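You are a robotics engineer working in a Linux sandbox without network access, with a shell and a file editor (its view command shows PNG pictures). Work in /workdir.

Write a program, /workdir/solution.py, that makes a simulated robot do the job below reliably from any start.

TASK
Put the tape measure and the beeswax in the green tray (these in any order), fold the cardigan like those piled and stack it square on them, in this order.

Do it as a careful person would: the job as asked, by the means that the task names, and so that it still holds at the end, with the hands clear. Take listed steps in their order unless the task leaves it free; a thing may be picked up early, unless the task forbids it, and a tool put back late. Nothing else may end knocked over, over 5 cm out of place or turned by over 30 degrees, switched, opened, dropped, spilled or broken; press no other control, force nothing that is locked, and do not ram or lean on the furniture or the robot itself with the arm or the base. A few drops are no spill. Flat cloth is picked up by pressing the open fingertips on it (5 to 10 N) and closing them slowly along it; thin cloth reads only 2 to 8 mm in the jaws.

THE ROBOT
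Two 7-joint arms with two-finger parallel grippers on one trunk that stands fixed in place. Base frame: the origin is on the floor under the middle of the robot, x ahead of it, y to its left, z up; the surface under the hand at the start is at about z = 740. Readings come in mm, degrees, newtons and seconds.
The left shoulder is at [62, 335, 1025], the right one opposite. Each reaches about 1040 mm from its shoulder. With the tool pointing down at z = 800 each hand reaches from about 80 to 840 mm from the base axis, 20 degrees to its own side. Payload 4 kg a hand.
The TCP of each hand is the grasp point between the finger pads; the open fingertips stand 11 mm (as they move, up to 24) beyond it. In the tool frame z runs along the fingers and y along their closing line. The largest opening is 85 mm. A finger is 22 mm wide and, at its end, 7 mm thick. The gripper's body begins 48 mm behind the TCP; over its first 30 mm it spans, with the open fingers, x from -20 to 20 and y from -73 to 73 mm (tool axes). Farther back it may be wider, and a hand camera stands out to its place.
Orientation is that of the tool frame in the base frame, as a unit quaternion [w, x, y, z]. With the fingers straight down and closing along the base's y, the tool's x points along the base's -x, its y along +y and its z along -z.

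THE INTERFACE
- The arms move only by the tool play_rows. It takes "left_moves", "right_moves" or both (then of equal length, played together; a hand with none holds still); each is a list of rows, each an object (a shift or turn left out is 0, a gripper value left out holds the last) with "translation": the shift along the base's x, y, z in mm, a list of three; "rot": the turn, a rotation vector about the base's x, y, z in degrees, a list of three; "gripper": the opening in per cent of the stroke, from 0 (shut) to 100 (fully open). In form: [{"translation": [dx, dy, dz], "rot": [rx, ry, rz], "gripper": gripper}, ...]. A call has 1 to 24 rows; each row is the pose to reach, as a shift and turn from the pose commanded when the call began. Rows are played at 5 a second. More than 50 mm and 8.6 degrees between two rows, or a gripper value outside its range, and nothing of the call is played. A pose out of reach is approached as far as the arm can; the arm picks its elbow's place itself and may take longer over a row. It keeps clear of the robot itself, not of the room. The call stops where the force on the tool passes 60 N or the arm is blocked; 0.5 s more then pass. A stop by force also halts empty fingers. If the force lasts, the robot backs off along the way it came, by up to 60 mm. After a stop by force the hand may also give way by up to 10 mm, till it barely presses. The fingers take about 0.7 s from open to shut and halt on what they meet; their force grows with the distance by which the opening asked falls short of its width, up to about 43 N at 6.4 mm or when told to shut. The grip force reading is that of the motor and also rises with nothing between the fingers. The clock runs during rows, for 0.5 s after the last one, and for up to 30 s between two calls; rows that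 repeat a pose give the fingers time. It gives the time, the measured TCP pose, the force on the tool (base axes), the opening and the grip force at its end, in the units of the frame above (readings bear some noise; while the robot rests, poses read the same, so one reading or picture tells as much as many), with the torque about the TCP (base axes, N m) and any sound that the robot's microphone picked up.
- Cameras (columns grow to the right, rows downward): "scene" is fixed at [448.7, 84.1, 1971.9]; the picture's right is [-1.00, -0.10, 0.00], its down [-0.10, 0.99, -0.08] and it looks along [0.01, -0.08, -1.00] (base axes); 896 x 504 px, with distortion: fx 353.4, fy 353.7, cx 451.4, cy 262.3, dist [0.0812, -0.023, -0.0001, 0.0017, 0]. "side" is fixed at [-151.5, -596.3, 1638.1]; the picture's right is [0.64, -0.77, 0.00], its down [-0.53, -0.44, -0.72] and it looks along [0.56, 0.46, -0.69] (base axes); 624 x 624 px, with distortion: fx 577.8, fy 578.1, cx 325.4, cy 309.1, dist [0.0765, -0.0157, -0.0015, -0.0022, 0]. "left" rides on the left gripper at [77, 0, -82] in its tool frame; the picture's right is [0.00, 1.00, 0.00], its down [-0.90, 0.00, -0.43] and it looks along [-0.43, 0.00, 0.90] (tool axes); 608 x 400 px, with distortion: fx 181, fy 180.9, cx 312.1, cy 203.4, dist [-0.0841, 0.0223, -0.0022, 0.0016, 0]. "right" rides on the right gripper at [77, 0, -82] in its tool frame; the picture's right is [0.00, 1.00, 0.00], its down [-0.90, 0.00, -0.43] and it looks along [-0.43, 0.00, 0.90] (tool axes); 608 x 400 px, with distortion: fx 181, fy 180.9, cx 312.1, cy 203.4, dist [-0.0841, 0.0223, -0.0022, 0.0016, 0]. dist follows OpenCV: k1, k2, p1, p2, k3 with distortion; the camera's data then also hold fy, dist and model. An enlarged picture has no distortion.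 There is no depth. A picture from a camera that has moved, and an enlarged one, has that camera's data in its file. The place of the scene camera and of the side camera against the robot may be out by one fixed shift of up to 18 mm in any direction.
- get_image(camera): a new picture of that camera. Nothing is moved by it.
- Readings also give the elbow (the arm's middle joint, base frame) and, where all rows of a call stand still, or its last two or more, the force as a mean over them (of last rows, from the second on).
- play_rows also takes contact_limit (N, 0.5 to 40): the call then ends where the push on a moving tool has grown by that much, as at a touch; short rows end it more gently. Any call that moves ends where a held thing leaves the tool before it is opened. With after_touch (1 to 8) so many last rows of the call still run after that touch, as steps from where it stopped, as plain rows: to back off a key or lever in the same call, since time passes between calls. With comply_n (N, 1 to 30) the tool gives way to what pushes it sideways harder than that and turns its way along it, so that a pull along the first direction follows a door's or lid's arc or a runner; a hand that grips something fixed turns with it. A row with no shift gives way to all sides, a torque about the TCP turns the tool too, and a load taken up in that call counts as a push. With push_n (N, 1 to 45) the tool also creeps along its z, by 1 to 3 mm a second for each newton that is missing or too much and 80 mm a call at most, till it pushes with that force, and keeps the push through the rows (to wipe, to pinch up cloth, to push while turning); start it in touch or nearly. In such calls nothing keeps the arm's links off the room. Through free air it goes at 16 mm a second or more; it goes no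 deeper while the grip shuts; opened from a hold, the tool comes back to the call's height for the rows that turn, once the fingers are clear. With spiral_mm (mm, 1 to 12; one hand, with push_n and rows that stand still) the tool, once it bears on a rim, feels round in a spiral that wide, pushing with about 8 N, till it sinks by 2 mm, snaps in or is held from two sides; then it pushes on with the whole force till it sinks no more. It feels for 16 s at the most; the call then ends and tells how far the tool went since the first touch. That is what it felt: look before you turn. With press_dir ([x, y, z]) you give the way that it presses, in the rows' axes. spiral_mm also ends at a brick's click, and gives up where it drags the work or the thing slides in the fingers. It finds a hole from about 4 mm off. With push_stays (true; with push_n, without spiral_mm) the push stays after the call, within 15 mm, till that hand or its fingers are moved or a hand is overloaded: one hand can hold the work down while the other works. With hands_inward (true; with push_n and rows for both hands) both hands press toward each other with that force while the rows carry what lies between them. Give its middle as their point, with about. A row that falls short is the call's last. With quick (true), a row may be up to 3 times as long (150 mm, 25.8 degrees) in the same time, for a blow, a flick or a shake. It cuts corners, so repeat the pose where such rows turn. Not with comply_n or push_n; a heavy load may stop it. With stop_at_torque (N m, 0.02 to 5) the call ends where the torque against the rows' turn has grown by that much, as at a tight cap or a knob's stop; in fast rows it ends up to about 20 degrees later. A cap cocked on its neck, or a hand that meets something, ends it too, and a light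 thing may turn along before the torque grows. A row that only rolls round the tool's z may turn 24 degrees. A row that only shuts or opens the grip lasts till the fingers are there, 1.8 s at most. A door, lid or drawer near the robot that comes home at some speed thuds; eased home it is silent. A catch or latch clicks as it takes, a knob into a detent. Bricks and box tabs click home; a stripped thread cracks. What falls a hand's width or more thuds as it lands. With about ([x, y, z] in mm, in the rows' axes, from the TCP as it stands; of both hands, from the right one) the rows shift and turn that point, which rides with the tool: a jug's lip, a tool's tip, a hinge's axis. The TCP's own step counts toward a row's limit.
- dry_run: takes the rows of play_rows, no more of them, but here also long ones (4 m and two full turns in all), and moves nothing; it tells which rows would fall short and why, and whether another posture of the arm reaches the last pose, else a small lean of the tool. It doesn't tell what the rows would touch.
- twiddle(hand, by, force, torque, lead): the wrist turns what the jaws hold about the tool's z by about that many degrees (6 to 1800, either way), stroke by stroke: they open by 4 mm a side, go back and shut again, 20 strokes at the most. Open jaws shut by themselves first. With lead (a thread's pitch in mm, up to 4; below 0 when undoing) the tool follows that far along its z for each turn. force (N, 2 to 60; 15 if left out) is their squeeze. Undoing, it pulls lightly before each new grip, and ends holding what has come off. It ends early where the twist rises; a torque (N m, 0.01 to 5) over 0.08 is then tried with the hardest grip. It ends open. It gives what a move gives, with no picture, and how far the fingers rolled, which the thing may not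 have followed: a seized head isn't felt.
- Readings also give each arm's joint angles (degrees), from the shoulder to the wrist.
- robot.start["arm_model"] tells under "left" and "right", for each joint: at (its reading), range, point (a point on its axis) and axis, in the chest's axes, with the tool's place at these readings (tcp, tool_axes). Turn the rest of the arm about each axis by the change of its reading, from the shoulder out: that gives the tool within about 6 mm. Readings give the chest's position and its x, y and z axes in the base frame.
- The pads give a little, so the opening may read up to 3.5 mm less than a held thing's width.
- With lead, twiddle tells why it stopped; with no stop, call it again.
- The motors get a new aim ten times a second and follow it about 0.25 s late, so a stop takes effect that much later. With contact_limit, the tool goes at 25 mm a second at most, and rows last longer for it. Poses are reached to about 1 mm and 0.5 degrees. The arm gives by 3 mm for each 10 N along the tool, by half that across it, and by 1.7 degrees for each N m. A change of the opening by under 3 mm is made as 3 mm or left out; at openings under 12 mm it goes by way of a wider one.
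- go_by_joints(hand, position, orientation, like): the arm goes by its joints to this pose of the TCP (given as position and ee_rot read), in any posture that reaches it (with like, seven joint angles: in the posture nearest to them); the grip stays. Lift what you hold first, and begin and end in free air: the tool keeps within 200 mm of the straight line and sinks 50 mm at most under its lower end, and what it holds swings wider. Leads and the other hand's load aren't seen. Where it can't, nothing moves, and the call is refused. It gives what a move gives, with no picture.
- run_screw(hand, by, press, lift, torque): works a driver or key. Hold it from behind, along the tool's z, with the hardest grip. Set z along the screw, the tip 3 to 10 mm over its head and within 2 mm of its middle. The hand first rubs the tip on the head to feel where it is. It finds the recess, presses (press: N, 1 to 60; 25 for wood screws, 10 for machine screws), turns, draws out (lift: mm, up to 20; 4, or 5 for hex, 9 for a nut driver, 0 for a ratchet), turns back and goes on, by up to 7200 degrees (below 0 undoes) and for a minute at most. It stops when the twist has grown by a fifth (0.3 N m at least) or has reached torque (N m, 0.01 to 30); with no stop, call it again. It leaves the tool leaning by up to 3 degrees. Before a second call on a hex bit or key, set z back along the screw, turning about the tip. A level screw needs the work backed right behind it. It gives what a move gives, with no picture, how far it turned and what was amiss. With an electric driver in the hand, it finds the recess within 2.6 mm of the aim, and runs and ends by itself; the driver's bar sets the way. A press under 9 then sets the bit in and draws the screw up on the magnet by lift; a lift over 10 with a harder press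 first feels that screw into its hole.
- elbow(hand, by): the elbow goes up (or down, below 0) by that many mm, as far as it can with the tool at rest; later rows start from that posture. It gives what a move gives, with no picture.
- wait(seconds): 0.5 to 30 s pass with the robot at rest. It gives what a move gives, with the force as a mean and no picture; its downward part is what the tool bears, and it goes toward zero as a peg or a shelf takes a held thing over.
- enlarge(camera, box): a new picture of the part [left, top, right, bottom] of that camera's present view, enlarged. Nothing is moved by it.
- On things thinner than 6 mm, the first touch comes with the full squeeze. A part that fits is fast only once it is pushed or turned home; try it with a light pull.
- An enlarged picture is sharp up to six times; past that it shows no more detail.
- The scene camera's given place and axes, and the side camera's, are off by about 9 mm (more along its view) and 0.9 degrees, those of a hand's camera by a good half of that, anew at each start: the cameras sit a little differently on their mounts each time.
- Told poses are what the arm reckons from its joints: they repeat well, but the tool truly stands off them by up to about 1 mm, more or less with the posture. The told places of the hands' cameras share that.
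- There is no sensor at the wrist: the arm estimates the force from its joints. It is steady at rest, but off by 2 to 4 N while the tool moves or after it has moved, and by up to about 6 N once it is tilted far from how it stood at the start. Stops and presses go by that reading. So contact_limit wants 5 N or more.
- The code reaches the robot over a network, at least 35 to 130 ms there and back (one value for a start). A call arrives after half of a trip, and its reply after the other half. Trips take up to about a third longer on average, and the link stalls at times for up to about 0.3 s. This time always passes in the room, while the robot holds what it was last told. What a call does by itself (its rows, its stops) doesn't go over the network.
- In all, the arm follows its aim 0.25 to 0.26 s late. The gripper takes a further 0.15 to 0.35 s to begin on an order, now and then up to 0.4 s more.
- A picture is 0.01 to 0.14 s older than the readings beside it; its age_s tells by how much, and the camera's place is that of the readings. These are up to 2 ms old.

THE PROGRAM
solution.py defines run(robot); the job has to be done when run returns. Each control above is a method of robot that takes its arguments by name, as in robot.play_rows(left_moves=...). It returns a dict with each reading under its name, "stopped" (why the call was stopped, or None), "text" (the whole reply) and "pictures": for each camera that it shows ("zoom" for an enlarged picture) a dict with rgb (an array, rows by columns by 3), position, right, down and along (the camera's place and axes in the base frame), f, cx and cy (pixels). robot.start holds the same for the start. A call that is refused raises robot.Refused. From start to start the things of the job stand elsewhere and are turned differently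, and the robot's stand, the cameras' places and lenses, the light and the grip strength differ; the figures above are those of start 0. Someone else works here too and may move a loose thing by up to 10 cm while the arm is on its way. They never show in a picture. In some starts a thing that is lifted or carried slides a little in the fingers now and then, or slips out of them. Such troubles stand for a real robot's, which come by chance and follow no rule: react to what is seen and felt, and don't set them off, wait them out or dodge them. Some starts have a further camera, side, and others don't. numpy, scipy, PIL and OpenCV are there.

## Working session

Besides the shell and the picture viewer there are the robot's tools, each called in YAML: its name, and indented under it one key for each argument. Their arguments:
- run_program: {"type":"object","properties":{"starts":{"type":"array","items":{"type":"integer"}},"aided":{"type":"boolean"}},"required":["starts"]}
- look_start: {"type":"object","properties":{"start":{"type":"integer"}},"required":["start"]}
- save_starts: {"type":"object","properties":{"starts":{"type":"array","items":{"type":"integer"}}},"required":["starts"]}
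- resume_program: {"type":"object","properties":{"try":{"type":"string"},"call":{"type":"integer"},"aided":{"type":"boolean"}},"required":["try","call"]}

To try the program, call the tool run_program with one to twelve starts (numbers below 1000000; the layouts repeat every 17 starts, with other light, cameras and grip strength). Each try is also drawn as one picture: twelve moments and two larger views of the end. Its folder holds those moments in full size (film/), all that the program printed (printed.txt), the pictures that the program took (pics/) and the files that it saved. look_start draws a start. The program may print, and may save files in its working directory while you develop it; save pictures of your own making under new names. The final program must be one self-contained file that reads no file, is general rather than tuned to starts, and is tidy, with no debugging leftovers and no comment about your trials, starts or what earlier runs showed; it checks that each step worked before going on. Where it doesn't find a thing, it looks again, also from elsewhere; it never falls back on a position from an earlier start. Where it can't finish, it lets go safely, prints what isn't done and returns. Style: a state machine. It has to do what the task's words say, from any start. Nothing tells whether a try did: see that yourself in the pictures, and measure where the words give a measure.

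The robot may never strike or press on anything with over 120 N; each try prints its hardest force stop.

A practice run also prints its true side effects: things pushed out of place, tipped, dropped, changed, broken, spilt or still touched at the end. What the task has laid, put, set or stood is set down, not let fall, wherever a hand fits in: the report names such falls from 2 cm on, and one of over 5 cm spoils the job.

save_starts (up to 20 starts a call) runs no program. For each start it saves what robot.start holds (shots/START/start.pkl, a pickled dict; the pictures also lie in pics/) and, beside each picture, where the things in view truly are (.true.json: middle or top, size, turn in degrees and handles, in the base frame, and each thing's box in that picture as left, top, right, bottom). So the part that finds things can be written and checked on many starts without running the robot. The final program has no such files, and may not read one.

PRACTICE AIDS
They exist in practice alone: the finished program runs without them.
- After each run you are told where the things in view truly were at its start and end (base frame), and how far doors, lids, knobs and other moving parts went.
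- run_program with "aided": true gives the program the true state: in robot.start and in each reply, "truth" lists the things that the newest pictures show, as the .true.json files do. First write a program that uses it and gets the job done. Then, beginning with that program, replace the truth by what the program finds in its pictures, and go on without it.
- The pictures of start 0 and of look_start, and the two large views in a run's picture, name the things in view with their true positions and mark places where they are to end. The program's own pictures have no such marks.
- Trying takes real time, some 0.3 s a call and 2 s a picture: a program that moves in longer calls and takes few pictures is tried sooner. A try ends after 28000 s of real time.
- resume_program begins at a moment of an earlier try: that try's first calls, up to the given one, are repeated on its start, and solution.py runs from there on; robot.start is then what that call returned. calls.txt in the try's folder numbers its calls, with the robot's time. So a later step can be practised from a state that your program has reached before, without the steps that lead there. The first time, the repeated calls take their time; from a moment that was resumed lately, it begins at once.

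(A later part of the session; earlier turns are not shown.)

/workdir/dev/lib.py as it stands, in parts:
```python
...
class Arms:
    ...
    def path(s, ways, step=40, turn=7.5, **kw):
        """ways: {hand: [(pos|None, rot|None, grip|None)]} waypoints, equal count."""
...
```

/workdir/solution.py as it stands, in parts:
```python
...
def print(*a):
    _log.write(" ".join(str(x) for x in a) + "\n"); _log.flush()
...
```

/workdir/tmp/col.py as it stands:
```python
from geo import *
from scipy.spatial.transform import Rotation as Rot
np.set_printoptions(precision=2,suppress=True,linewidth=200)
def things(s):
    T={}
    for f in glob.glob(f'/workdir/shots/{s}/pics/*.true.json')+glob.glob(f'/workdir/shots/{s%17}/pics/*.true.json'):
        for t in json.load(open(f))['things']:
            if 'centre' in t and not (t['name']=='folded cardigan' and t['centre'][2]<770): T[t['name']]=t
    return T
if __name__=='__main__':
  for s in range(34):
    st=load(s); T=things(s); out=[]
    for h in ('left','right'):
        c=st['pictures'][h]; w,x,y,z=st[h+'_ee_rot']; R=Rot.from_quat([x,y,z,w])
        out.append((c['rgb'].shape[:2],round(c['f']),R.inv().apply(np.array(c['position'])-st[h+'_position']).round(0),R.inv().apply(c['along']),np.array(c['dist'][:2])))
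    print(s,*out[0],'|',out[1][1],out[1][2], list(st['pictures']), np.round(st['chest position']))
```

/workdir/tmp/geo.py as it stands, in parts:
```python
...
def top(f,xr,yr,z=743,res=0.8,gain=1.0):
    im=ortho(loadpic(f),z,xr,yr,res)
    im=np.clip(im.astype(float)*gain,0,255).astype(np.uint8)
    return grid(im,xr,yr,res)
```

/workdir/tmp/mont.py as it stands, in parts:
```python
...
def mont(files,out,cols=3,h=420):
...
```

```bash
cd /workdir; cat dev/lib.py; cat dev/e10.py
```

```text
import numpy as np, cv2, time
from scipy.spatial.transform import Rotation as Rot
np.set_printoptions(precision=1, suppress=True, linewidth=160)
_log = open("log.txt", "w")
def print(*a):
    _log.write(" ".join(str(x) for x in a) + "\n"); _log.flush()
DOWN = Rot.from_quat([0, 1, 0, 0])
HANDS = ("left", "right")
A = lambda *v: np.array(v, float)

def tool(yaw, lean=(0, 0)):
    """lean: the fingers point this many degrees toward base +x, +y."""
    return Rot.from_rotvec(np.radians([lean[1], -lean[0], 0])) * Rot.from_euler("z", yaw, degrees=True) * DOWN

class Arms:
    def __init__(s, robot):
        s.r = robot; s.last = robot.start; s.t0 = time.time()
    def pos(s, h): return np.array(s.last[h + "_position"], float)
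    def rot(s, h):
        w, x, y, z = s.last[h + "_ee_rot"]; return Rot.from_quat([x, y, z, w])
    def width(s, h): return s.last[h + "_gripper_width"]
    def rep(s, tag=""):
        L = s.last
        print(tag, "t=%.1f real=%.0f" % (L["t"], time.time() - s.t0), L["stopped"] or "")
        for h in HANDS:
            print("   ", h, s.pos(h), "F", L[h + "_wrist_force"], "w", L[h + "_gripper_width"], "gf", L[h + "_grip_force"], "j", L[h + "_joint angles"], "el", L[h+"_elbow"])
    def play(s, rows, **kw):
        """rows: {hand: [(pos, rot, grip)]}, absolute."""
        n = len(next(iter(rows.values())))
        parts = -(-n // 24); size = -(-n // parts)
        for i in range(0, n, size):
            args = {}
            for h, rs in rows.items():
                p0, r0 = s.pos(h), s.rot(h)
                out = []
                for p, r, g in rs[i:i + size]:
                    row = {"translation": [float(v) for v in p - p0], "rot": [float(v) for v in np.degrees((r * r0.inv()).as_rotvec())]}
                    if g is not None: row["gripper"] = float(g)
                    out.append(row)
                args[h + "_moves"] = out
            s.last = s.r.play_rows(**args, **kw)
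            for h, rs in rows.items():
                p, r, g = rs[i:i + size][-1]
                if np.linalg.norm(p - s.pos(h)) > 8 or (r * s.rot(h).inv()).magnitude() > 0.08:
                    print("MISSED", h, p, s.pos(h), s.last[h + "_joint angles"], [l for l in s.last["text"].split("\n") if not l.startswith(("left_", "right_", "chest", "t:"))])
            if s.last["stopped"]:
                print("STOPPED", s.last["stopped"]); return False
        return True
    def path(s, ways, step=40, turn=7.5, **kw):
        """ways: {hand: [(pos|None, rot|None, grip|None)]} waypoints, equal count."""
        cur = {h: (s.pos(h), s.rot(h)) for h in ways}
        rows = {h: [] for h in ways}
        for k in range(len(next(iter(ways.values())))):
            n = 1; seg = {}
            for h in ways:
                p, r, g = ways[h][k]
                p = cur[h][0] if p is None else np.array(p, float); r = cur[h][1] if r is None else r
                rv = (r * cur[h][1].inv()).as_rotvec()
                n = max(n, int(np.ceil(np.linalg.norm(p - cur[h][0]) / step - 1e-6)), int(np.ceil(np.degrees(np.linalg.norm(rv)) / turn - 1e-6)))
                seg[h] = (p, r, rv, g)
            for h, (p, r, rv, g) in seg.items():
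                for i in range(1, n + 1):
                    rows[h].append((cur[h][0] + (p - cur[h][0]) * i / n, Rot.from_rotvec(rv * i / n) * cur[h][1], g))
                cur[h] = (p, r)
        return s.play(rows, **kw)
    def grip(s, grips, **kw):
        """grips: {hand: [percent per row]} standing still."""
        s.last = s.r.play_rows(**{h + "_moves": [{"gripper": float(g)} for g in gs] for h, gs in grips.items()}, **kw)
    def snap(s, *cams):
        return [s.r.get_image(camera=c) for c in cams]
    def zoom(s, cam, P, half):
        c = s.r.start["pictures"].get(cam) or s.r.get_image(camera=cam)["pictures"][cam]
        d = np.array(P, float) - c["position"]; z = d @ c["along"]
        u, v = c["cx"] + c["f"] * (d @ c["right"]) / z, c["cy"] + c["f"] * (d @ c["down"]) / z
        k = c["f"] * half / z; H, W = c["rgb"].shape[:2]
        return s.r.enlarge(camera=cam, box=[int(max(0, u - k)), int(max(0, v - k)), int(min(W, u + k)), int(min(H, v + k))])
    def brief(s, tag=""):
        L = s.last
        print(tag, "t=%.1f real=%.0f" % (L["t"], time.time() - s.t0), L["stopped"] or "", *["| %s %s F%s w%.1f gf%.0f" % (h[0], s.pos(h), L[h + "_wrist_force"], L[h + "_gripper_width"], L[h + "_grip_force"]) for h in HANDS])
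S = {"left": 1, "right": -1}
def truth(a):
    return {t["name"]: t for t in a.r.start["truth"]}
def pinch(a, shifts, start=40, n=6, force=7):
    """shifts: {hand: xy shift of the TCP while the jaws close}."""
    rows = {}
    for h, d in shifts.items():
        d = A(d[0], d[1], 0)
        rs = [{"gripper": float(start)}] * 2
        for i in range(1, n + 1):
            rs.append({"translation": [float(x) for x in d * i / n], "gripper": float(start * (1 - i / n))})
        rs += [dict(rs[-1])] * 2
        rows[h + "_moves"] = rs
    a.last = a.r.play_rows(**rows, push_n=force)
def arc(p0, p1, height, r0, r1, n):
    out = []
    rv = (r1 * r0.inv()).as_rotvec()
    for i in range(1, n + 1):
        t = i / n
        p = p0 + (p1 - p0) * (1 - np.cos(np.pi * t)) / 2 + A(0, 0, height * np.sin(np.pi * t))
        out.append((p, Rot.from_rotvec(rv * t) * r0, None))
    return out

def frame(a):
    c = truth(a)["grey cardigan"]
    neck, cen = np.array(c["neck"]), np.array(c["centre"])
    u = (neck - cen); u[2] = 0; u /= np.linalg.norm(u)
    return neck, u, A(-u[1], u[0], 0), np.degrees(np.arctan2(u[1], u[0]))

def about(axis, deg):
    return Rot.from_rotvec(np.radians(deg) * np.array(axis, float) / np.linalg.norm(axis))
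def azim(deg): return A(np.cos(np.radians(deg)), np.sin(np.radians(deg)), 0)
TIP = 22
def flip(a, V=140, slope=24, side=20, pitch=35, slack=0, opening=45, inside=30, xn=390, y0=10, end_h=12):
    neck, u, v, ang = frame(a)
    R0, ridge, P, n = {}, {}, {}, {}
    for h in HANDS:
        s = S[h]
        n[h] = azim(ang + s * slope)
        R0[h] = about(azim(s * slope), -s * side) * tool(s * (90 + slope))
        ridge[h] = azim(90 + s * slope)
        edge = neck - (V - 48) * 0.43 * u + s * V * v
        P[h] = edge + n[h] * (opening * 0.425 - inside); P[h][2] = 744
    def pose(h, tip, R, g=None): return (tip - R.apply([0, 0, TIP]), R, g)
    Rp = {h: about([0, 0, 1], ang) * R0[h] for h in HANDS}
    a.path({h: [(A(500, P[h][1] + S[h] * 60, 1000), tool(S[h] * 60), opening), pose(h, P[h] + A(-30, 0, 70), Rp[h]), pose(h, P[h] + A(0, 0, 3), Rp[h])] for h in HANDS}, step=48, turn=8.4)
    a.rep("above")
    pinch(a, {h: -opening * 0.28 * n[h] for h in HANDS}, start=opening); a.brief("shut")
    tips = {h: a.pos(h) + a.rot(h).apply([0, 0, TIP]) for h in HANDS}
    half = np.linalg.norm(tips["left"] - tips["right"]) / 2 - slack
    def W(h, x, z, phi, pit):
        R = about([0, 1, 0], -phi) * about(ridge[h], phi - pit) * R0[h]
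        return pose(h, A(x, y0 + S[h] * half, z), R)
    xe = xn + (V - 48) * 0.43 + inside; xh = xn + 366 + 35; L = xn + 366 - xe
    top = 740 + L + 35
    a.path({h: [pose(h, tips[h] + A(-15, 0, 40), Rp[h]), W(h, 620, 950, 80, 20), W(h, xh, top, 90, 40), W(h, xh, top, 90, 40), W(h, xh, top, 90, 40)] for h in HANDS}, step=35); a.rep("hang")
    a.snap("side")
    a.path({h: [W(h, xh - 45, top - 45, 90, 40), W(h, xh - 200, top - 195, 120, 40), W(h, xe + 25, 775, 170, pitch), W(h, xe, 742 + end_h, 180, pitch)] for h in HANDS}, step=28); a.rep("laid")
    a.zoom("side", (xn + 60, y0, 760), 200)
    a.grip({h: [25] for h in HANDS})
    a.path({h: [(a.pos(h) + A(-35, 0, 12), None, None), (a.pos(h) + A(-35, 0, 80), None, None), (A(540, y0 + S[h] * 150, 1020), tool(S[h] * 120), None), (None, tool(S[h] * 180), None)] for h in HANDS}, step=48, turn=8.4); a.rep("away")

SH = {"left": A(62, 335, 1025), "right": A(62, -335, 1025)}
def hand(h, yaw, side=0, pitch=0):
    """yaw: tool yaw; side: lean about the closing axis; pitch: lean about the ridge."""
    return about(azim(yaw), pitch) * about(azim(yaw + 90), side) * tool(yaw)
def span(h, tip, R): return np.linalg.norm(tip - R.apply([0, 0, 310 + TIP]) - SH[h])
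def reach(h, tip, yaw, far=690):
    for k in range(0, 41, 2):
        for sd in (k, -k):
            if span(h, tip, hand(h, yaw, sd)) < far: return sd
    return min((40, -40), key=lambda sd: span(h, tip, hand(h, yaw, sd)))
def pose(tip, R, g=None): return (tip - R.apply([0, 0, TIP]), R, g)
def tipof(a, h): return a.pos(h) + a.rot(h).apply([0, 0, TIP])
def toward(d, deg):
    """turn that swings the fingers from straight down toward the level direction d."""
    return about(np.cross([0, 0, -1], d), deg)
def fold1(a, h, P, yaw0, Q, yaw1, height, opening=45, pitch=15, zend=756, inward=None, n=10, slide=0.28):
    P = A(P[0], P[1], 744); Q = A(Q[0], Q[1], zend)
    R0 = hand(h, yaw0, reach(h, P, yaw0))
    c = azim(yaw0 + 90); c = c * np.sign(c @ (Q - P))
    a.path({h: [pose(P + A(0, 0, 70), R0, opening), pose(P + A(0, 0, 4), R0)]}, step=48, turn=8.4)
    pinch(a, {h: opening * slide * c}, start=opening); a.brief("shut")
    d = (P - Q); d[2] = 0; d /= np.linalg.norm(d)
    R1 = toward(d, pitch) * hand(h, yaw1, reach(h, Q, yaw1))
    a.play({h: [pose(p, r) for p, r, _ in arc(tipof(a, h), Q, height, R0, R1, n)]}); a.brief("over")
    a.grip({h: [30]})
    a.path({h: [(a.pos(h) - 10 * d + A(-5, 0, 20), None, None), (a.pos(h) - 10 * d + A(-50, 0, 70), None, None)]}, step=48, turn=8.4)
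def look(a, h, x=530, y=5, z=1000):
    a.path({h: [(A(x, y, z), tool(S[h] * 180), None)]}, step=48, turn=8.4); a.snap(h)
def park(a, h, y0=5):
    a.path({h: [(A(480, y0 + S[h] * 300, 1000), tool(S[h] * 180), None)]}, step=48, turn=8.4)
def half(a, xh, yc, w, xe, slope=25, side=25, pitch=25, opening=40, end_h=18, top=0.75):
    R0, ridge, P, n = {}, {}, {}, {}
    for h in HANDS:
        s = S[h]
        n[h] = azim(s * slope)
        R0[h] = about(azim(s * slope), -s * side) * tool(s * (90 + slope))
        ridge[h] = azim(90 + s * slope)
        P[h] = A(xh, yc + s * w, 744)
        print(h, "span", span(h, P[h], R0[h]))
    a.path({h: [pose(P[h] + A(-60, S[h] * 30, 100), R0[h], opening), pose(P[h] + A(-5, 0, 30), R0[h]), pose(P[h] + A(0, 0, 5), R0[h])] for h in HANDS}, step=48, turn=8.4); a.rep("above")
    pinch(a, {h: -opening * 0.38 * n[h] for h in HANDS}, start=opening); a.brief("shut")
    tips = {h: tipof(a, h) for h in HANDS}
    L = (tips["left"][0] - xe) / 2
    def W(h, t, z, pit):
        phi = 180 * t
        R = about([0, 1, 0], -phi) * about(ridge[h], phi - pit) * R0[h]
        return pose(A(tips[h][0] + (xe - tips[h][0]) * t, tips[h][1], 742 + z), R)
    a.path({h: [W(h, 0.1, 0.22 * L, 8), W(h, 0.25, 0.5 * L, 18), W(h, 0.42, top * L, pitch), W(h, 0.6, top * L, pitch), W(h, 0.8, 0.45 * L, pitch), W(h, 0.93, 0.23 * L, pitch), W(h, 1, end_h, pitch)] for h in HANDS}, step=30); a.rep("laid")
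    a.grip({h: [22] for h in HANDS})
    a.path({h: [(a.pos(h) + A(-20, S[h] * 5, 20), None, None), (a.pos(h) + A(-20, S[h] * 40, 90), None, None), (A(480, yc + S[h] * (100 if h == "left" else 250), 980), tool(S[h] * 120), None)] for h in HANDS}, step=48, turn=8.4); a.rep("away")

def leaned(h, tip, R, far=700):
    d = tip - SH[h]; d[2] = 0; d /= np.linalg.norm(d)
    for k in range(0, 70):
        if span(h, tip, toward(d, k) * R) < far: break
    return toward(d, k) * R

def lean2(R, s, out, fwd=0): return toward(A(1, 0, 0), fwd) * toward(A(0, -s, 0), out) * R

def carry(a, xg, yc, w, pile, slope=45, side=20, opening=52, hang=160, zt=791, near=-92, end=65, lead=40, endz=16, pitch=25, cap=15):
    P, n = {}, {}
    def Rt(h, phi, pit):
        s = S[h]
        R0 = about(azim(-s * slope), -s * (side - cap * np.sin(np.radians(phi)))) * tool(s * (90 - slope))
        return about([0, 1, 0], phi) * about(azim(90 - s * slope), pit - phi) * R0
    for h in HANDS:
        n[h] = azim(180 - S[h] * slope); P[h] = A(xg, yc + S[h] * w, 744)
    a.path({h: [pose(P[h] + A(0, S[h] * 30, 100), Rt(h, 0, 0), opening), pose(P[h] + A(0, 0, 12), Rt(h, 0, 0))] for h in HANDS}, step=48, turn=8.4); a.rep("above")
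    pinch(a, {h: -opening * 0.38 * n[h] for h in HANDS}, start=opening); a.brief("shut")
    tips = {h: tipof(a, h) for h in HANDS}
    w = (tips["left"][1] - tips["right"][1]) / 2
    a.path({h: [pose(tips[h] + A(20, 0, 40), Rt(h, 35, 5)), pose(tips[h] + A(110, 0, 150), Rt(h, 80, 10)), pose(tips[h] + A(130, 0, hang + 90), Rt(h, 90, 10))] for h in HANDS}, step=30); a.brief("up")
    def W(h, x, z, phi, pit):
        t = A(pile[0] + x, pile[1] + S[h] * w, zt + z)
        return pose(t, leaned(h, t, Rt(h, phi, pit)))
    a.path({h: [W(h, near - lead, hang + 40, 90, 10), (None, None, None)] for h in HANDS}, step=35); a.rep("over")
    a.zoom("side", A(640, 333, 860), 200)
    a.path({h: [W(h, near - lead + 10, hang + 10, 95, 10), W(h, near + 45, hang - 55, 125, 15)] for h in HANDS}, step=20)
    a.zoom("side", A(660, 333, 840), 200)
    a.path({h: [W(h, end - 25, endz + 22, 170, pitch), W(h, end, endz, 180, pitch)] for h in HANDS}, step=20); a.rep("laid")
    a.zoom("side", A(700, 333, 800), 160)
    a.grip({h: [25] for h in HANDS})
    a.path({h: [(a.pos(h) + A(12, S[h] * 15, 8), None, None), (a.pos(h) + A(0, S[h] * 25, 50), None, None), (a.pos(h) + A(-30, S[h] * 40, 100), None, None)] for h in HANDS}, step=48, turn=8.4)
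    a.path({"left": [(A(640, 333, 1040), tool(180), None)], "right": [(A(480, -100, 1000), tool(-150), None)]}, step=48, turn=8.4); a.snap("left")
    park(a, "left", -100); a.zoom("side", A(690, 333, 800), 150)
def neckfold(a, xg, yc, w, drag, length, slope=25, side=20, opening=50, pitch=35, endz=16, cap=5, top=0.8):
    """length: from the grip to the hem."""
    P, n = {}, {}
    def Rt(h, phi, pit):
        s = S[h]
        R0 = about(azim(-s * slope), -s * (side - cap * np.sin(np.radians(phi)))) * tool(s * (90 - slope))
        return about([0, 1, 0], phi) * about(azim(90 - s * slope), pit - phi) * R0
    for h in HANDS:
        n[h] = azim(180 - S[h] * slope); P[h] = A(xg, yc + S[h] * w, 744)
    a.path({h: [pose(P[h] + A(0, S[h] * 30, 100), Rt(h, 0, 0), opening), pose(P[h] + A(0, 0, 8), Rt(h, 0, 0))] for h in HANDS}, step=48, turn=8.4); a.rep("above")
    pinch(a, {h: -opening * 0.38 * n[h] for h in HANDS}, start=opening); a.brief("shut")
    tips = {h: tipof(a, h) for h in HANDS}
    x0 = tips["left"][0] - drag; xe = x0 + length; L = (xe - x0) / 2
    def W(h, t, z, pit): return pose(A(x0 + (xe - x0) * t, tips[h][1] + S[h] * 5, 742 + z), Rt(h, 180 * t, pit))
    a.path({h: [pose(tips[h] + A(-20, 0, 15), Rt(h, 0, 0)), W(h, 0, 20, 0), W(h, 0.1, 0.3 * L, 0), W(h, 0.25, 0.55 * L, 0), W(h, 0.42, top * L, 5), W(h, 0.6, top * L, 10)] for h in HANDS}, step=30); a.rep("mid")
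    a.zoom("side", A(520, yc, 820), 200)
    a.path({h: [W(h, 0.8, 0.5 * L, 25), W(h, 0.93, 0.28 * L, pitch), W(h, 1, endz, pitch)] for h in HANDS}, step=25); a.rep("laid")
    a.zoom("side", A(540, yc, 780), 160)
    a.grip({h: [25] for h in HANDS})
    a.path({h: [(a.pos(h) + A(25, S[h] * 10, 12), None, None), (a.pos(h) + A(15, S[h] * 30, 70), None, None), (A(500, yc + S[h] * (100 if h == "left" else 250), 950), tool(S[h] * 130), None)] for h in HANDS}, step=48, turn=8.4); a.rep("away")
def carry3(a, xg, yc, w, pile, slope=20, side=22, opening=55, hang=140, zt=791, near=-92, end=55, lead=-5, endz=14):
    P, n, R0 = {}, {}, {}
    for h in HANDS:
        s = S[h]; n[h] = azim(s * slope); P[h] = A(xg, yc + s * w, 744)
        R0[h] = about(n[h], -s * side) * tool(s * (90 + slope))
    a.path({h: [pose(P[h] + A(0, S[h] * 30, 100), R0[h], opening), pose(P[h] + A(0, 0, 12), R0[h])] for h in HANDS}, step=48, turn=8.4); a.rep("above")
    pinch(a, {h: -opening * 0.38 * n[h] for h in HANDS}, start=opening); a.brief("shut")
    tips = {h: tipof(a, h) for h in HANDS}
    w = (tips["left"][1] - tips["right"][1]) / 2 + 3
    a.path({h: [pose(tips[h] + A(-10, 0, 40), R0[h]), pose(tips[h] + A(-90, 0, 140), R0[h]), pose(tips[h] + A(-90, 0, hang + 80), R0[h])] for h in HANDS}, step=30); a.brief("up")
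    def W(h, x, z):
        t = A(pile[0] + x, pile[1] + S[h] * w, zt + z)
        return pose(t, leaned(h, t, R0[h]))
    a.path({h: [W(h, near - lead, hang + 30), (None, None, None)] for h in HANDS}, step=35); a.rep("over")
    a.zoom("side", A(640, 333, 860), 200)
    a.path({h: [W(h, near - lead + 10, hang), W(h, near + 75, hang - 55)] for h in HANDS}, step=20)
    a.zoom("side", A(660, 333, 840), 200)
    a.path({h: [W(h, end - 20, endz + 22), W(h, end, endz)] for h in HANDS}, step=20); a.rep("laid")
    a.zoom("side", A(700, 333, 800), 160)
    a.play({h: [(a.pos(h) + n[h] * opening * 0.38 * k / 5, a.rot(h), opening * k / 5) for k in (1, 2, 3, 4, 5, 5)] for h in HANDS})
    a.path({h: [(a.pos(h) + A(0, S[h] * 10, 40), None, None), (a.pos(h) + A(-30, S[h] * 40, 100), None, None)] for h in HANDS}, step=48, turn=8.4)
    a.path({"left": [(A(640, 333, 1040), tool(180), None)], "right": [(A(480, -100, 1000), tool(-150), None)]}, step=48, turn=8.4); a.snap("left")
    park(a, "left", -100); a.zoom("side", A(690, 333, 800), 150)
def run(robot):
    a = Arms(robot)
    a.path({h: [(A(470, 5 + S[h] * 180, 930), lean2(tool(S[h] * 90), S[h], 15), None)] for h in HANDS}, step=48, turn=8.4)
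    neckfold(a, 437, 7, 76, 160, 330, top=0.9)
    look(a, "left", x=490, y=40, z=950); a.zoom("side", A(540, 5, 760), 150)
    a.path({h: [(A(540, 5 + S[h] * 180, 930), lean2(tool(S[h] * 120), S[h], 15), None)] for h in HANDS}, step=48, turn=8.4)
    carry3(a, 616, 7, 68, (690, 333), slope=12, opening=64, hang=135, end=52, lead=-15)
```

```bash
cd /workdir; ls runs/013_start4 runs/013_start4/pics runs/013_start4/film; cat runs/013_start4/log.txt; cat runs/013_start4/calls.txt | tail -40; cat tmp/geo.py tmp/mont.py tmp/t1.py
```

```text
runs/013_start4:
calls.txt
film
film.png
log.txt
pics
printed.txt
solution.py

runs/013_start4/film:
00_93s.png
01_98s.png
02_98s.png
03_104s.png
04_111s.png
05_111s.png
06_118s.png
07_118s.png
08_126s.png
09_134s.png
10_134s.png
11_140s.png

runs/013_start4/pics:
061_right.json
061_right.png
068_side.json
068_side.png
069_zoom.json
069_zoom.png
071_side.json
071_side.png
072_zoom.json
072_zoom.png
077_left.json
077_left.png
078_side.json
078_side.png
079_zoom.json
079_zoom.png
087_side.json
087_side.png
088_zoom.json
088_zoom.png
090_side.json
090_side.png
091_zoom.json
091_zoom.png
093_side.json
093_side.png
094_zoom.json
094_zoom.png
099_left.json
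099_left.png
101_side.json
101_side.png
102_zoom.json
102_zoom.png
above t=97.7 real=12 
    left [439.8  90.  771.8] F [-1.7, 1.0, 1.3] w 42.7 gf 0.2 j [22.2, 43.0, 5.4, 106.4, -38.5, 40.0, 128.7] el [328.2, 225.9, 1332.0]
    right [439.4 -75.  772.2] F [-0.5, -1.7, -0.6] w 42.7 gf 0.1 j [12.9, 44.2, -11.4, 104.7, -21.1, 34.9, 111.5] el [346.0, -270.1, 1326.9]
shut t=100.2 real=39  | l [455.8  79.6 769.1] F[-3.1, 2.2, 6.9] w2.4 gf25 | r [456.2 -64.8 769.6] F[-3.1, -2.6, 6.9] w5.3 gf3
mid t=104.2 real=117 
    left [493.7  92.2 904.1] F [-2.3, 1.3, -0.4] w 2.4 gf 24.3 j [5.4, 36.4, 1.3, 99.2, -49.2, 60.5, 109.7] el [309.1, 312.0, 1362.9]
    right [493.1 -77.4 902.7] F [-0.7, -0.6, -0.3] w 3.6 gf 29.4 j [-8.4, 39.0, -23.3, 98.6, -34.6, 49.9, 96.9] el [318.9, -374.0, 1354.0]
laid t=106.7 real=173 
    left [629.5  89.9 774.7] F [-1.8, 2.5, 1.1] w 2.4 gf 25.3 j [9.4, 72.0, 10.1, 45.1, -43.9, 87.5, 66.4] el [456.0, 269.8, 1153.9]
    right [630.1 -74.9 775.2] F [-1.3, -0.5, 0.5] w 3.6 gf 30.1 j [4.9, 72.9, -7.5, 43.4, -28.7, 83.3, 58.6] el [461.2, -300.9, 1148.9]
away t=111.2 real=195 
    left [500.3 107.4 950.2] F [1.0, 0.2, -0.3] w 21.1 gf 0.0 j [45.5, 31.0, 29.9, 86.4, -16.1, 66.6, 37.1] el [218.0, 178.0, 1384.1]
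    right [ 501.4 -242.1  950.1] F [-1.6, 0.6, -0.9] w 21.6 gf 0.0 j [17.2, 24.0, 8.7, 94.5, -4.0, 61.5, 42.6] el [226.0, -284.0, 1409.0]
above t=118.1 real=207 
    left [613.4  83.5 775.6] F [-0.2, 1.9, 0.7] w 54.5 gf 0.0 j [19.2, 51.2, 9.0, 85.1, -41.9, 42.0, 95.2] el [372.0, 227.0, 1288.1]
    right [613.8 -68.6 776.7] F [1.0, -0.3, -0.6] w 54.5 gf 0.1 j [10.4, 52.1, -9.1, 83.3, -20.8, 36.6, 78.6] el [387.2, -275.1, 1284.1]
shut t=120.7 real=231  | l [591.5  75.8 771.8] F[-0.3, 2.0, 4.9] w4.3 gf30 | r [593.3 -60.3 774.1] F[2.8, -1.8, 7.1] w6.5 gf16
up t=123.5 real=253  | l [500.2  75.6 984.3] F[-0.8, 0.9, -0.7] w4.1 gf30 | r [500.3 -60.8 983.7] F[-1.0, -2.0, -1.9] w5.3 gf29
over t=126.4 real=274 
    left [611.2 404.1 975.5] F [-1.0, -0.2, 0.3] w 4.1 gf 29.8 j [-9.8, 38.5, 19.0, 69.8, -33.5, 80.8, 110.8] el [319.1, 380.2, 1353.1]
    right [608.8 259.6 974.4] F [-0.3, -1.7, -1.2] w 5.3 gf 29.9 j [40.3, 55.6, -4.2, 38.9, -12.5, 58.1, 41.1] el [327.9, -109.1, 1263.0]
laid t=130.4 real=328 
    left [740.2 403.8 825.8] F [-2.3, 0.7, 0.3] w 4.1 gf 29.2 j [-10.8, 65.1, 16.8, 42.4, -37.8, 79.0, 105.6] el [434.0, 407.0, 1201.1]
    right [735.9 256.  823.2] F [-0.5, -0.3, 3.2] w 5.3 gf 29.4 j [31.7, 73.0, -12.4, 37.2, -15.0, 31.9, 59.7] el [405.3, -124.1, 1149.0]
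39 88.2 s play_rows
40 89.6 s play_rows
41 91.0 s play_rows
42 92.6 s play_rows
43 92.7 s get_image
44 95.5 s play_rows
45 97.7 s play_rows
46 100.2 s play_rows
47 104.2 s play_rows
48 104.2 s get_image
49 104.3 s enlarge
50 106.7 s play_rows
51 106.8 s get_image
52 106.9 s enlarge
53 108.1 s play_rows
54 111.2 s play_rows
55 113.0 s play_rows
56 113.1 s get_image
57 113.2 s get_image
58 113.3 s enlarge
59 116.4 s play_rows
60 118.1 s play_rows
61 120.7 s play_rows
62 123.5 s play_rows
63 126.4 s play_rows
64 126.5 s get_image
65 126.6 s enlarge
66 128.4 s play_rows
67 128.5 s get_image
68 128.6 s enlarge
69 130.4 s play_rows
70 130.5 s get_image
71 130.6 s enlarge
72 132.4 s play_rows
73 134.3 s play_rows
74 137.0 s play_rows
75 137.1 s get_image
76 139.5 s play_rows
77 139.6 s get_image
78 139.7 s enlarge
import numpy as np, cv2, pickle
def project(cam,P):
    P=np.asarray(P,float)
    d=P-np.asarray(cam['position'])
    z=d@np.asarray(cam['along']); x=d@np.asarray(cam['right'])/z; y=d@np.asarray(cam['down'])/z
    if 'dist' in cam and cam['dist'] is not None:
        k1,k2,p1,p2,k3=cam['dist']
        r2=x*x+y*y
        s=1+k1*r2+k2*r2*r2+k3*r2**3
        x,y=x*s+2*p1*x*y+p2*(r2+2*x*x), y*s+p1*(r2+2*y*y)+2*p2*x*y
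    return np.stack([cam['cx']+cam['f']*x,cam['cy']+cam.get('fy',cam['f'])*y],-1)
def ortho(cam,z=741,xr=(150,900),yr=(-750,600),res=1.0):
    xs=np.arange(xr[1],xr[0],-res); ys=np.arange(yr[1],yr[0],-res)
    X,Y=np.meshgrid(xs,ys,indexing='ij')
    uv=project(cam,np.stack([X,Y,np.full_like(X,z)],-1)).astype(np.float32)
    return cv2.remap(np.ascontiguousarray(cam['rgb'][:,:,::-1]),uv[...,0],uv[...,1],cv2.INTER_CUBIC)
def ray(cam,uv):
    K=np.array([[cam['f'],0,cam['cx']],[0,cam.get('fy',cam['f']),cam['cy']],[0,0,1]])
    p=cv2.undistortPoints(np.array(uv,float).reshape(-1,1,2),K,np.array(cam.get('dist',[0,0,0,0,0]),float)).reshape(-1,2)
    d=np.asarray(cam['along'])+p[:,:1]*np.asarray(cam['right'])+p[:,1:]*np.asarray(cam['down'])
    return d/np.linalg.norm(d,axis=1,keepdims=True)
def onplane(cam,uv,z):
    d=ray(cam,uv); o=np.asarray(cam['position'])
    return o+d*((z-o[2])/d[:,2])[:,None]
def load(s): return pickle.load(open(f'/workdir/shots/{s}/start.pkl','rb'))
import json,glob
def loadpic(f):
    c=json.load(open(f[:-4]+'.json'))
    c={k:(np.array(v,float) if isinstance(v,list) else v) for k,v in c.items()}
    c['rgb']=cv2.imread(f)[:,:,::-1]
    return c
def grid(im,xr,yr,res,step=50):
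    im=im.copy()
    for x in range(int(np.ceil(xr[0]/step))*step,int(xr[1]),step):
        r=int((xr[1]-x)/res); cv2.line(im,(0,r),(8,r),(0,255,255)); cv2.putText(im,str(x),(9,r+4),0,0.35,(0,255,255),1,cv2.LINE_AA)
        for y in range(int(np.ceil(yr[0]/step))*step,int(yr[1]),step):
            cv2.circle(im,(int((yr[1]-y)/res),r),1,(0,0,255),-1)
    for y in range(int(np.ceil(yr[0]/step))*step,int(yr[1]),step):
        c=int((yr[1]-y)/res); cv2.putText(im,str(y),(c-12,im.shape[0]-4),0,0.35,(0,255,255),1,cv2.LINE_AA)
    return im
def top(f,xr,yr,z=743,res=0.8,gain=1.0):
    im=ortho(loadpic(f),z,xr,yr,res)
    im=np.clip(im.astype(float)*gain,0,255).astype(np.uint8)
    return grid(im,xr,yr,res)
import sys,cv2,numpy as np,os
def mont(files,out,cols=3,h=420):
    ims=[]
    for f in files:
        im=cv2.imread(f) if isinstance(f,str) else f
        im=cv2.resize(im,(int(im.shape[1]*h/im.shape[0]),h),interpolation=cv2.INTER_AREA if im.shape[0]>h else cv2.INTER_CUBIC)
        if isinstance(f,str): cv2.putText(im,os.path.basename(f)[:-4],(5,18),0,0.55,(0,255,255),1,cv2.LINE_AA)
        ims.append(im)
    rows=[np.hstack(ims[i:i+cols]) for i in range(0,len(ims),cols)]
    W=max(r.shape[1] for r in rows)
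    cv2.imwrite(out,np.vstack([np.pad(r,((0,0),(0,W-r.shape[1]),(0,0))) for r in rows]))
if __name__=='__main__':
    mont(sys.argv[3:],'/workdir/tmp/a.png',int(sys.argv[1]),int(sys.argv[2]))
import sys,time; sys.path.insert(0,'/workdir/tmp')
from col import things, load; from mont import mont
exec(open('/workdir/src/a_base.py').read()+open('/workdir/src/b_eyes.py').read())
np.set_printoptions(precision=0,suppress=True,linewidth=200)
def draw(v,marks=()):
    im=np.clip(v.rgb[:,:,::-1]*(190/np.percentile(v.rgb[v.seen],85)),0,255).astype(np.uint8).copy(); im[~v.seen]//=3
    for n,c in (('grey',(255,0,0)),('orange',(0,0,255)),('yellow',(255,0,255)),('green',(255,255,0))):
        for b in v.blobs(n): cv2.drawContours(im,cv2.findContours(b.astype(np.uint8),cv2.RETR_LIST,cv2.CHAIN_APPROX_NONE)[0],-1,c,1)
    for p in list(v.buttons())+list(marks):
        i,j=(p[:2]-v.grid[0,0])/v.cell; cv2.circle(im,(int(j+.5),int(i+.5)),6,(0,0,255),1)
    return np.ascontiguousarray(im[::-1,::-1])
if __name__=='__main__':
  ims=[]
  for s in range(34):
    st=load(s); T=things(s); o=[]
    for h in HANDS:
        t=time.time(); v=View(Camera(st['pictures'][h],85),745,(560,SIDE[h]*50),560,2); b=v.buttons(); r=button_row(b); t=time.time()-t
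        o+=[len(b),len(r),'%.2f'%t]
        if s in (22,23,28,33,31,14): ims.append(draw(v))
    for n,k in (('orange','tape measure'),('yellow','beeswax'),('green','green tray')):
        o.append([(int(v.area(m)),(v.grid[m].mean(0)-(T[k]['centre'][:2] if k in T else 0)).round().tolist()) for m in v.blobs(n,10) if v.area(m)>500])
    print(s,*o)
  mont(ims,'a.png',4,480)
```

View /workdir/start0/pics/000_side.png

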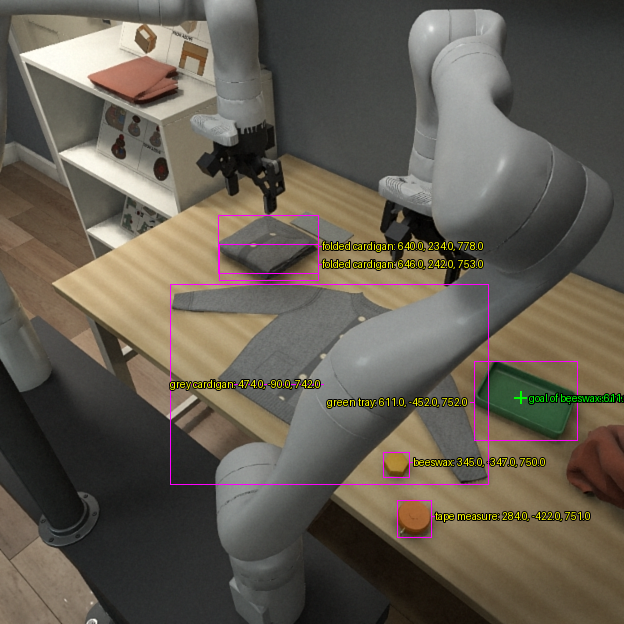

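```bash
cd /workdir; P=runs/013_start4/pics; python3 tmp/mont.py 3 420 $P/069_zoom.png $P/072_zoom.png $P/079_zoom.png $P/088_zoom.png $P/094_zoom.png $P/102_zoom.png; python3 - <<'E'
import sys; sys.path.insert(0,'tmp')
from geo import *; from mont import mont
P='runs/013_start4/pics/'
mont([top(P+'061_right.png',(380,800),(-200,200),745,0.8,1.3),top(P+'077_left.png',(380,800),(-200,200),750,0.8,1.3),top(P+'099_left.png',(530,850),(170,490),800,0.65,1.3)],'tmp/b.png',3,520)
E
```

```text
(no output)
```

View /workdir/tmp/a.png

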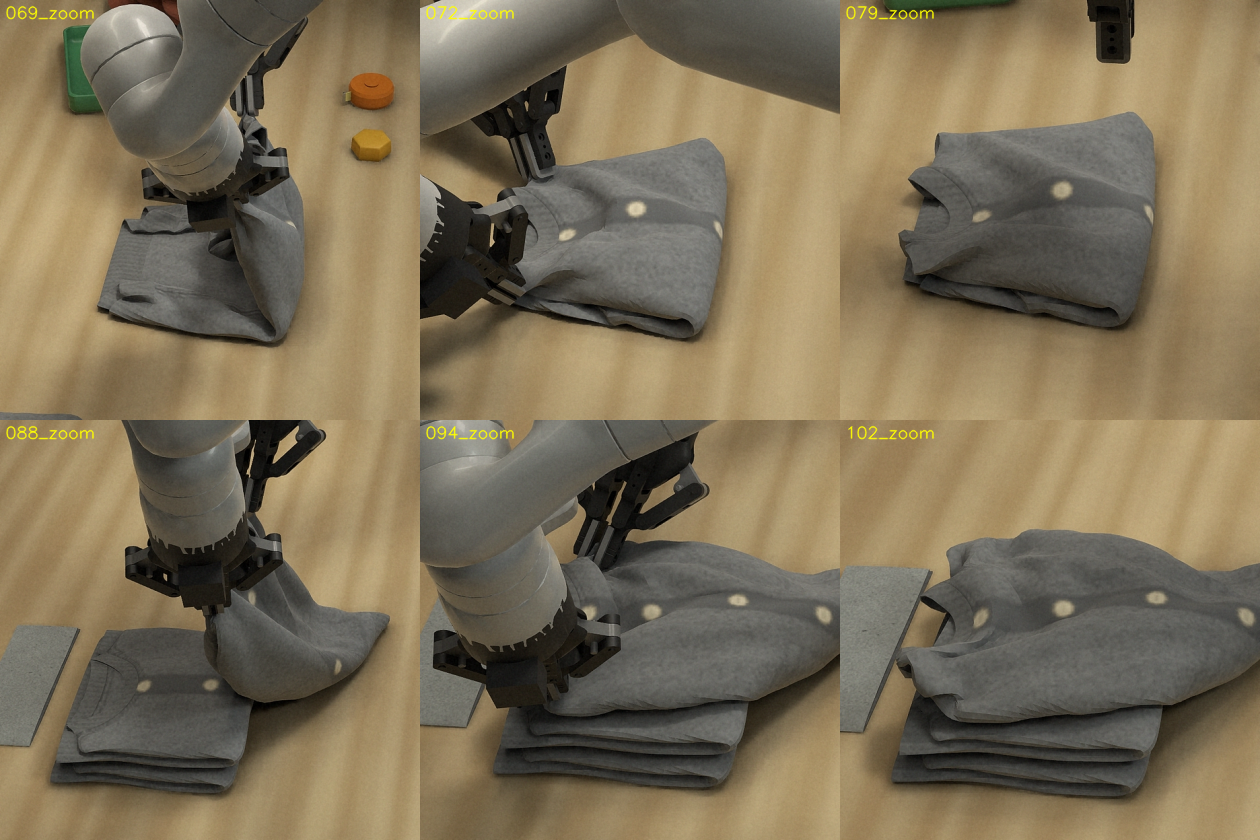

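View /workdir/tmp/b.png

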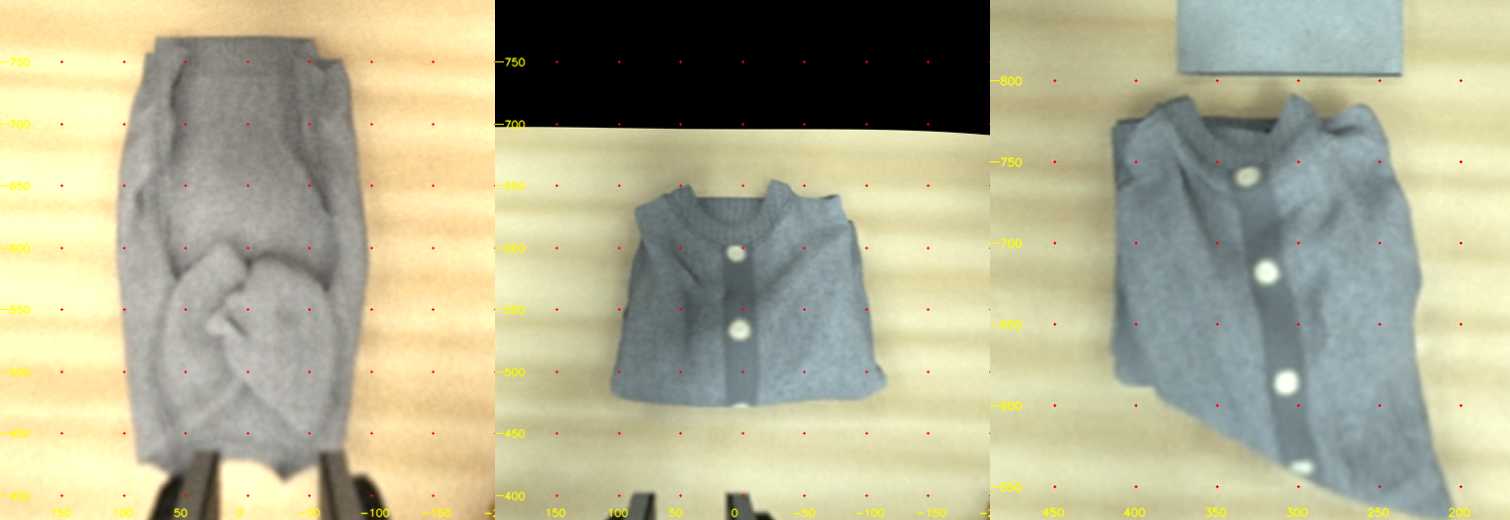

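```bash
cd /workdir; ls runs/006_start*/pics/*.png runs/008_start4/pics/*.png | grep -E "left|right"; cat dev/e5.py; cat runs/008_start4/solution.py | tail -25
```

```text
runs/006_start1/pics/000_left.png
runs/006_start1/pics/000_right.png
runs/006_start1/pics/012_left.png
runs/006_start13/pics/000_left.png
runs/006_start13/pics/000_right.png
runs/006_start13/pics/011_left.png
runs/006_start15/pics/000_left.png
runs/006_start15/pics/000_right.png
runs/006_start15/pics/011_left.png
runs/006_start4/pics/000_left.png
runs/006_start4/pics/000_right.png
runs/006_start4/pics/012_left.png
runs/008_start4/pics/014_left.png
runs/008_start4/pics/059_right.png
runs/008_start4/pics/070_left.png
runs/008_start4/pics/079_right.png
runs/008_start4/pics/093_left.png
def run(robot):
    a = Arms(robot)
    var = {8: 4, 26: 1, 25: 15, 15: 13, -4: 7}[int(frame(a)[0][1])]
    flip(a, **{4: dict(), 1: dict(slack=8), 15: dict(V=155, pitch=45, slack=8, end_h=16), 13: dict(slope=0, pitch=50, opening=35, inside=22, end_h=18)}[var])
    a.snap("left")
    xs = E[0] + length + 25
    a.path({h: [pose(A(xs, E[1], zt + length + 40), R1), pose(A(xs, E[1], zt + length + 25), R2), (None, None, None)]}, step=35); a.brief("over")
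    a.zoom("side", A(700, 333, 860), 220)
    a.path({h: [pose(A(xs - 30, E[1], zt + length - 15), R2), pose(A(xs - 120, E[1], zt + length - 105), R2)]}, step=20)
    a.zoom("side", A(700, 333, 860), 220)
    a.path({h: [pose(A(E[0] + 20, E[1], zt + 30), R2), pose(A(E[0], E[1], zt + 16), R2)]}, step=20); a.rep("laid")
    a.zoom("side", A(700, 333, 800), 180)
    a.grip({h: [35]})
    a.path({h: [(a.pos(h) + A(-35, 0, 22), None, None), (a.pos(h) + A(-35, 0, 100), None, None), (A(600, 333, 980), tool(120), None), (None, tool(180), None)]}, step=48, turn=8.4); a.snap(h)
    park(a, h, -100); a.zoom("side", A(690, 333, 800), 150)
def run(robot):
    a = Arms(robot)
    park(a, "right")
    fold1(a, "left", (746, 204), 90, (480, 45), 150, 100, opening=40, n=13)
    fold1(a, "left", (540, 188), 180, (540, -2), 180, 75, opening=50)
    fold1(a, "left", (735, 121), 180, (735, 62), 180, 45, opening=40, n=8)
    park(a, "left")
    fold1(a, "right", (746, -173), -90, (480, -40), -145, 100, opening=40, n=13)
    fold1(a, "right", (540, -175), -180, (540, 8), -180, 75, opening=50)
    fold1(a, "right", (735, -113), -180, (735, -56), -180, 45, opening=40, n=8); look(a, "right", x=570, y=-20, z=1010)
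    a.path({h: [(A(560, 5 + S[h] * 200, 950), tool(S[h] * 140), None)] for h in HANDS}, step=48, turn=8.4)
    half(a, 757, 5, 62, 440)
    look(a, "left", x=470, y=40, z=950)
    a.path({"right": [(A(400, -250, 900), tool(-90, (0, 35)), None)]}, step=48, turn=8.4)
    carry(a, (590, 5), (612, 333))
```

```bash
cd /workdir; python3 - <<'E'
import sys; sys.path.insert(0,'tmp')
from geo import *; from mont import mont
fs=['runs/006_start4/pics/012_left.png','runs/006_start1/pics/012_left.png','runs/006_start15/pics/011_left.png']
ims=[top(f,(350,850),(-280,300),743,1.1,1.3) for f in fs]
import glob
for f in sorted(glob.glob('runs/007_start4/pics/*_left.png')+glob.glob('runs/007_start4/pics/*_right.png'))[1:7]:
    print(f); ims.append(top(f,(350,850),(-280,300),743,1.1,1.3))
mont(ims,'tmp/b.png',3,440)
E
cat runs/007_start4/solution.py | tail -18
```

```text
runs/007_start4/pics/023_left.png
runs/007_start4/pics/032_left.png
runs/007_start4/pics/041_left.png
runs/007_start4/pics/051_right.png
runs/007_start4/pics/060_right.png
runs/007_start4/pics/070_right.png
    a.play({h: [pose(p, r) for p, r, _ in arc(tipof(a, h), Q, height, R0, R1, n)]}); a.brief("over")
    a.grip({h: [30]})
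    a.path({h: [(a.pos(h) - 15 * d + A(0, 0, 20), None, None), (a.pos(h) - 15 * d + A(0, 0, 70), None, None)]}, step=48, turn=8.4)
def look(a, h, x=530, y=5, z=1000):
    a.path({h: [(A(x, y, z), tool(S[h] * 180), None)]}, step=48, turn=8.4); a.snap(h)
def park(a, h, y0=5):
    a.path({h: [(A(480, y0 + S[h] * 300, 1000), tool(S[h] * 180), None)]}, step=48, turn=8.4)
def run(robot):
    a = Arms(robot)
    park(a, "right")
    fold1(a, "left", (746, 204), 90, (480, 45), 150, 100, opening=40, n=13); look(a, "left", y=60)
    fold1(a, "left", (540, 188), 180, (540, -12), 180, 75, opening=50); look(a, "left", y=60)
    fold1(a, "left", (735, 121), 180, (735, 35), 180, 45, opening=40, n=8); look(a, "left", y=60)
    park(a, "left")
    fold1(a, "right", (746, -173), -90, (480, -40), -145, 100, opening=40, n=13); look(a, "right", y=-50)
    fold1(a, "right", (540, -175), -180, (540, 10), -180, 75, opening=50); look(a, "right", y=-50)
    fold1(a, "right", (735, -113), -180, (735, -30), -180, 45, opening=40, n=8); look(a, "right", y=0)
    a.snap("side")
```

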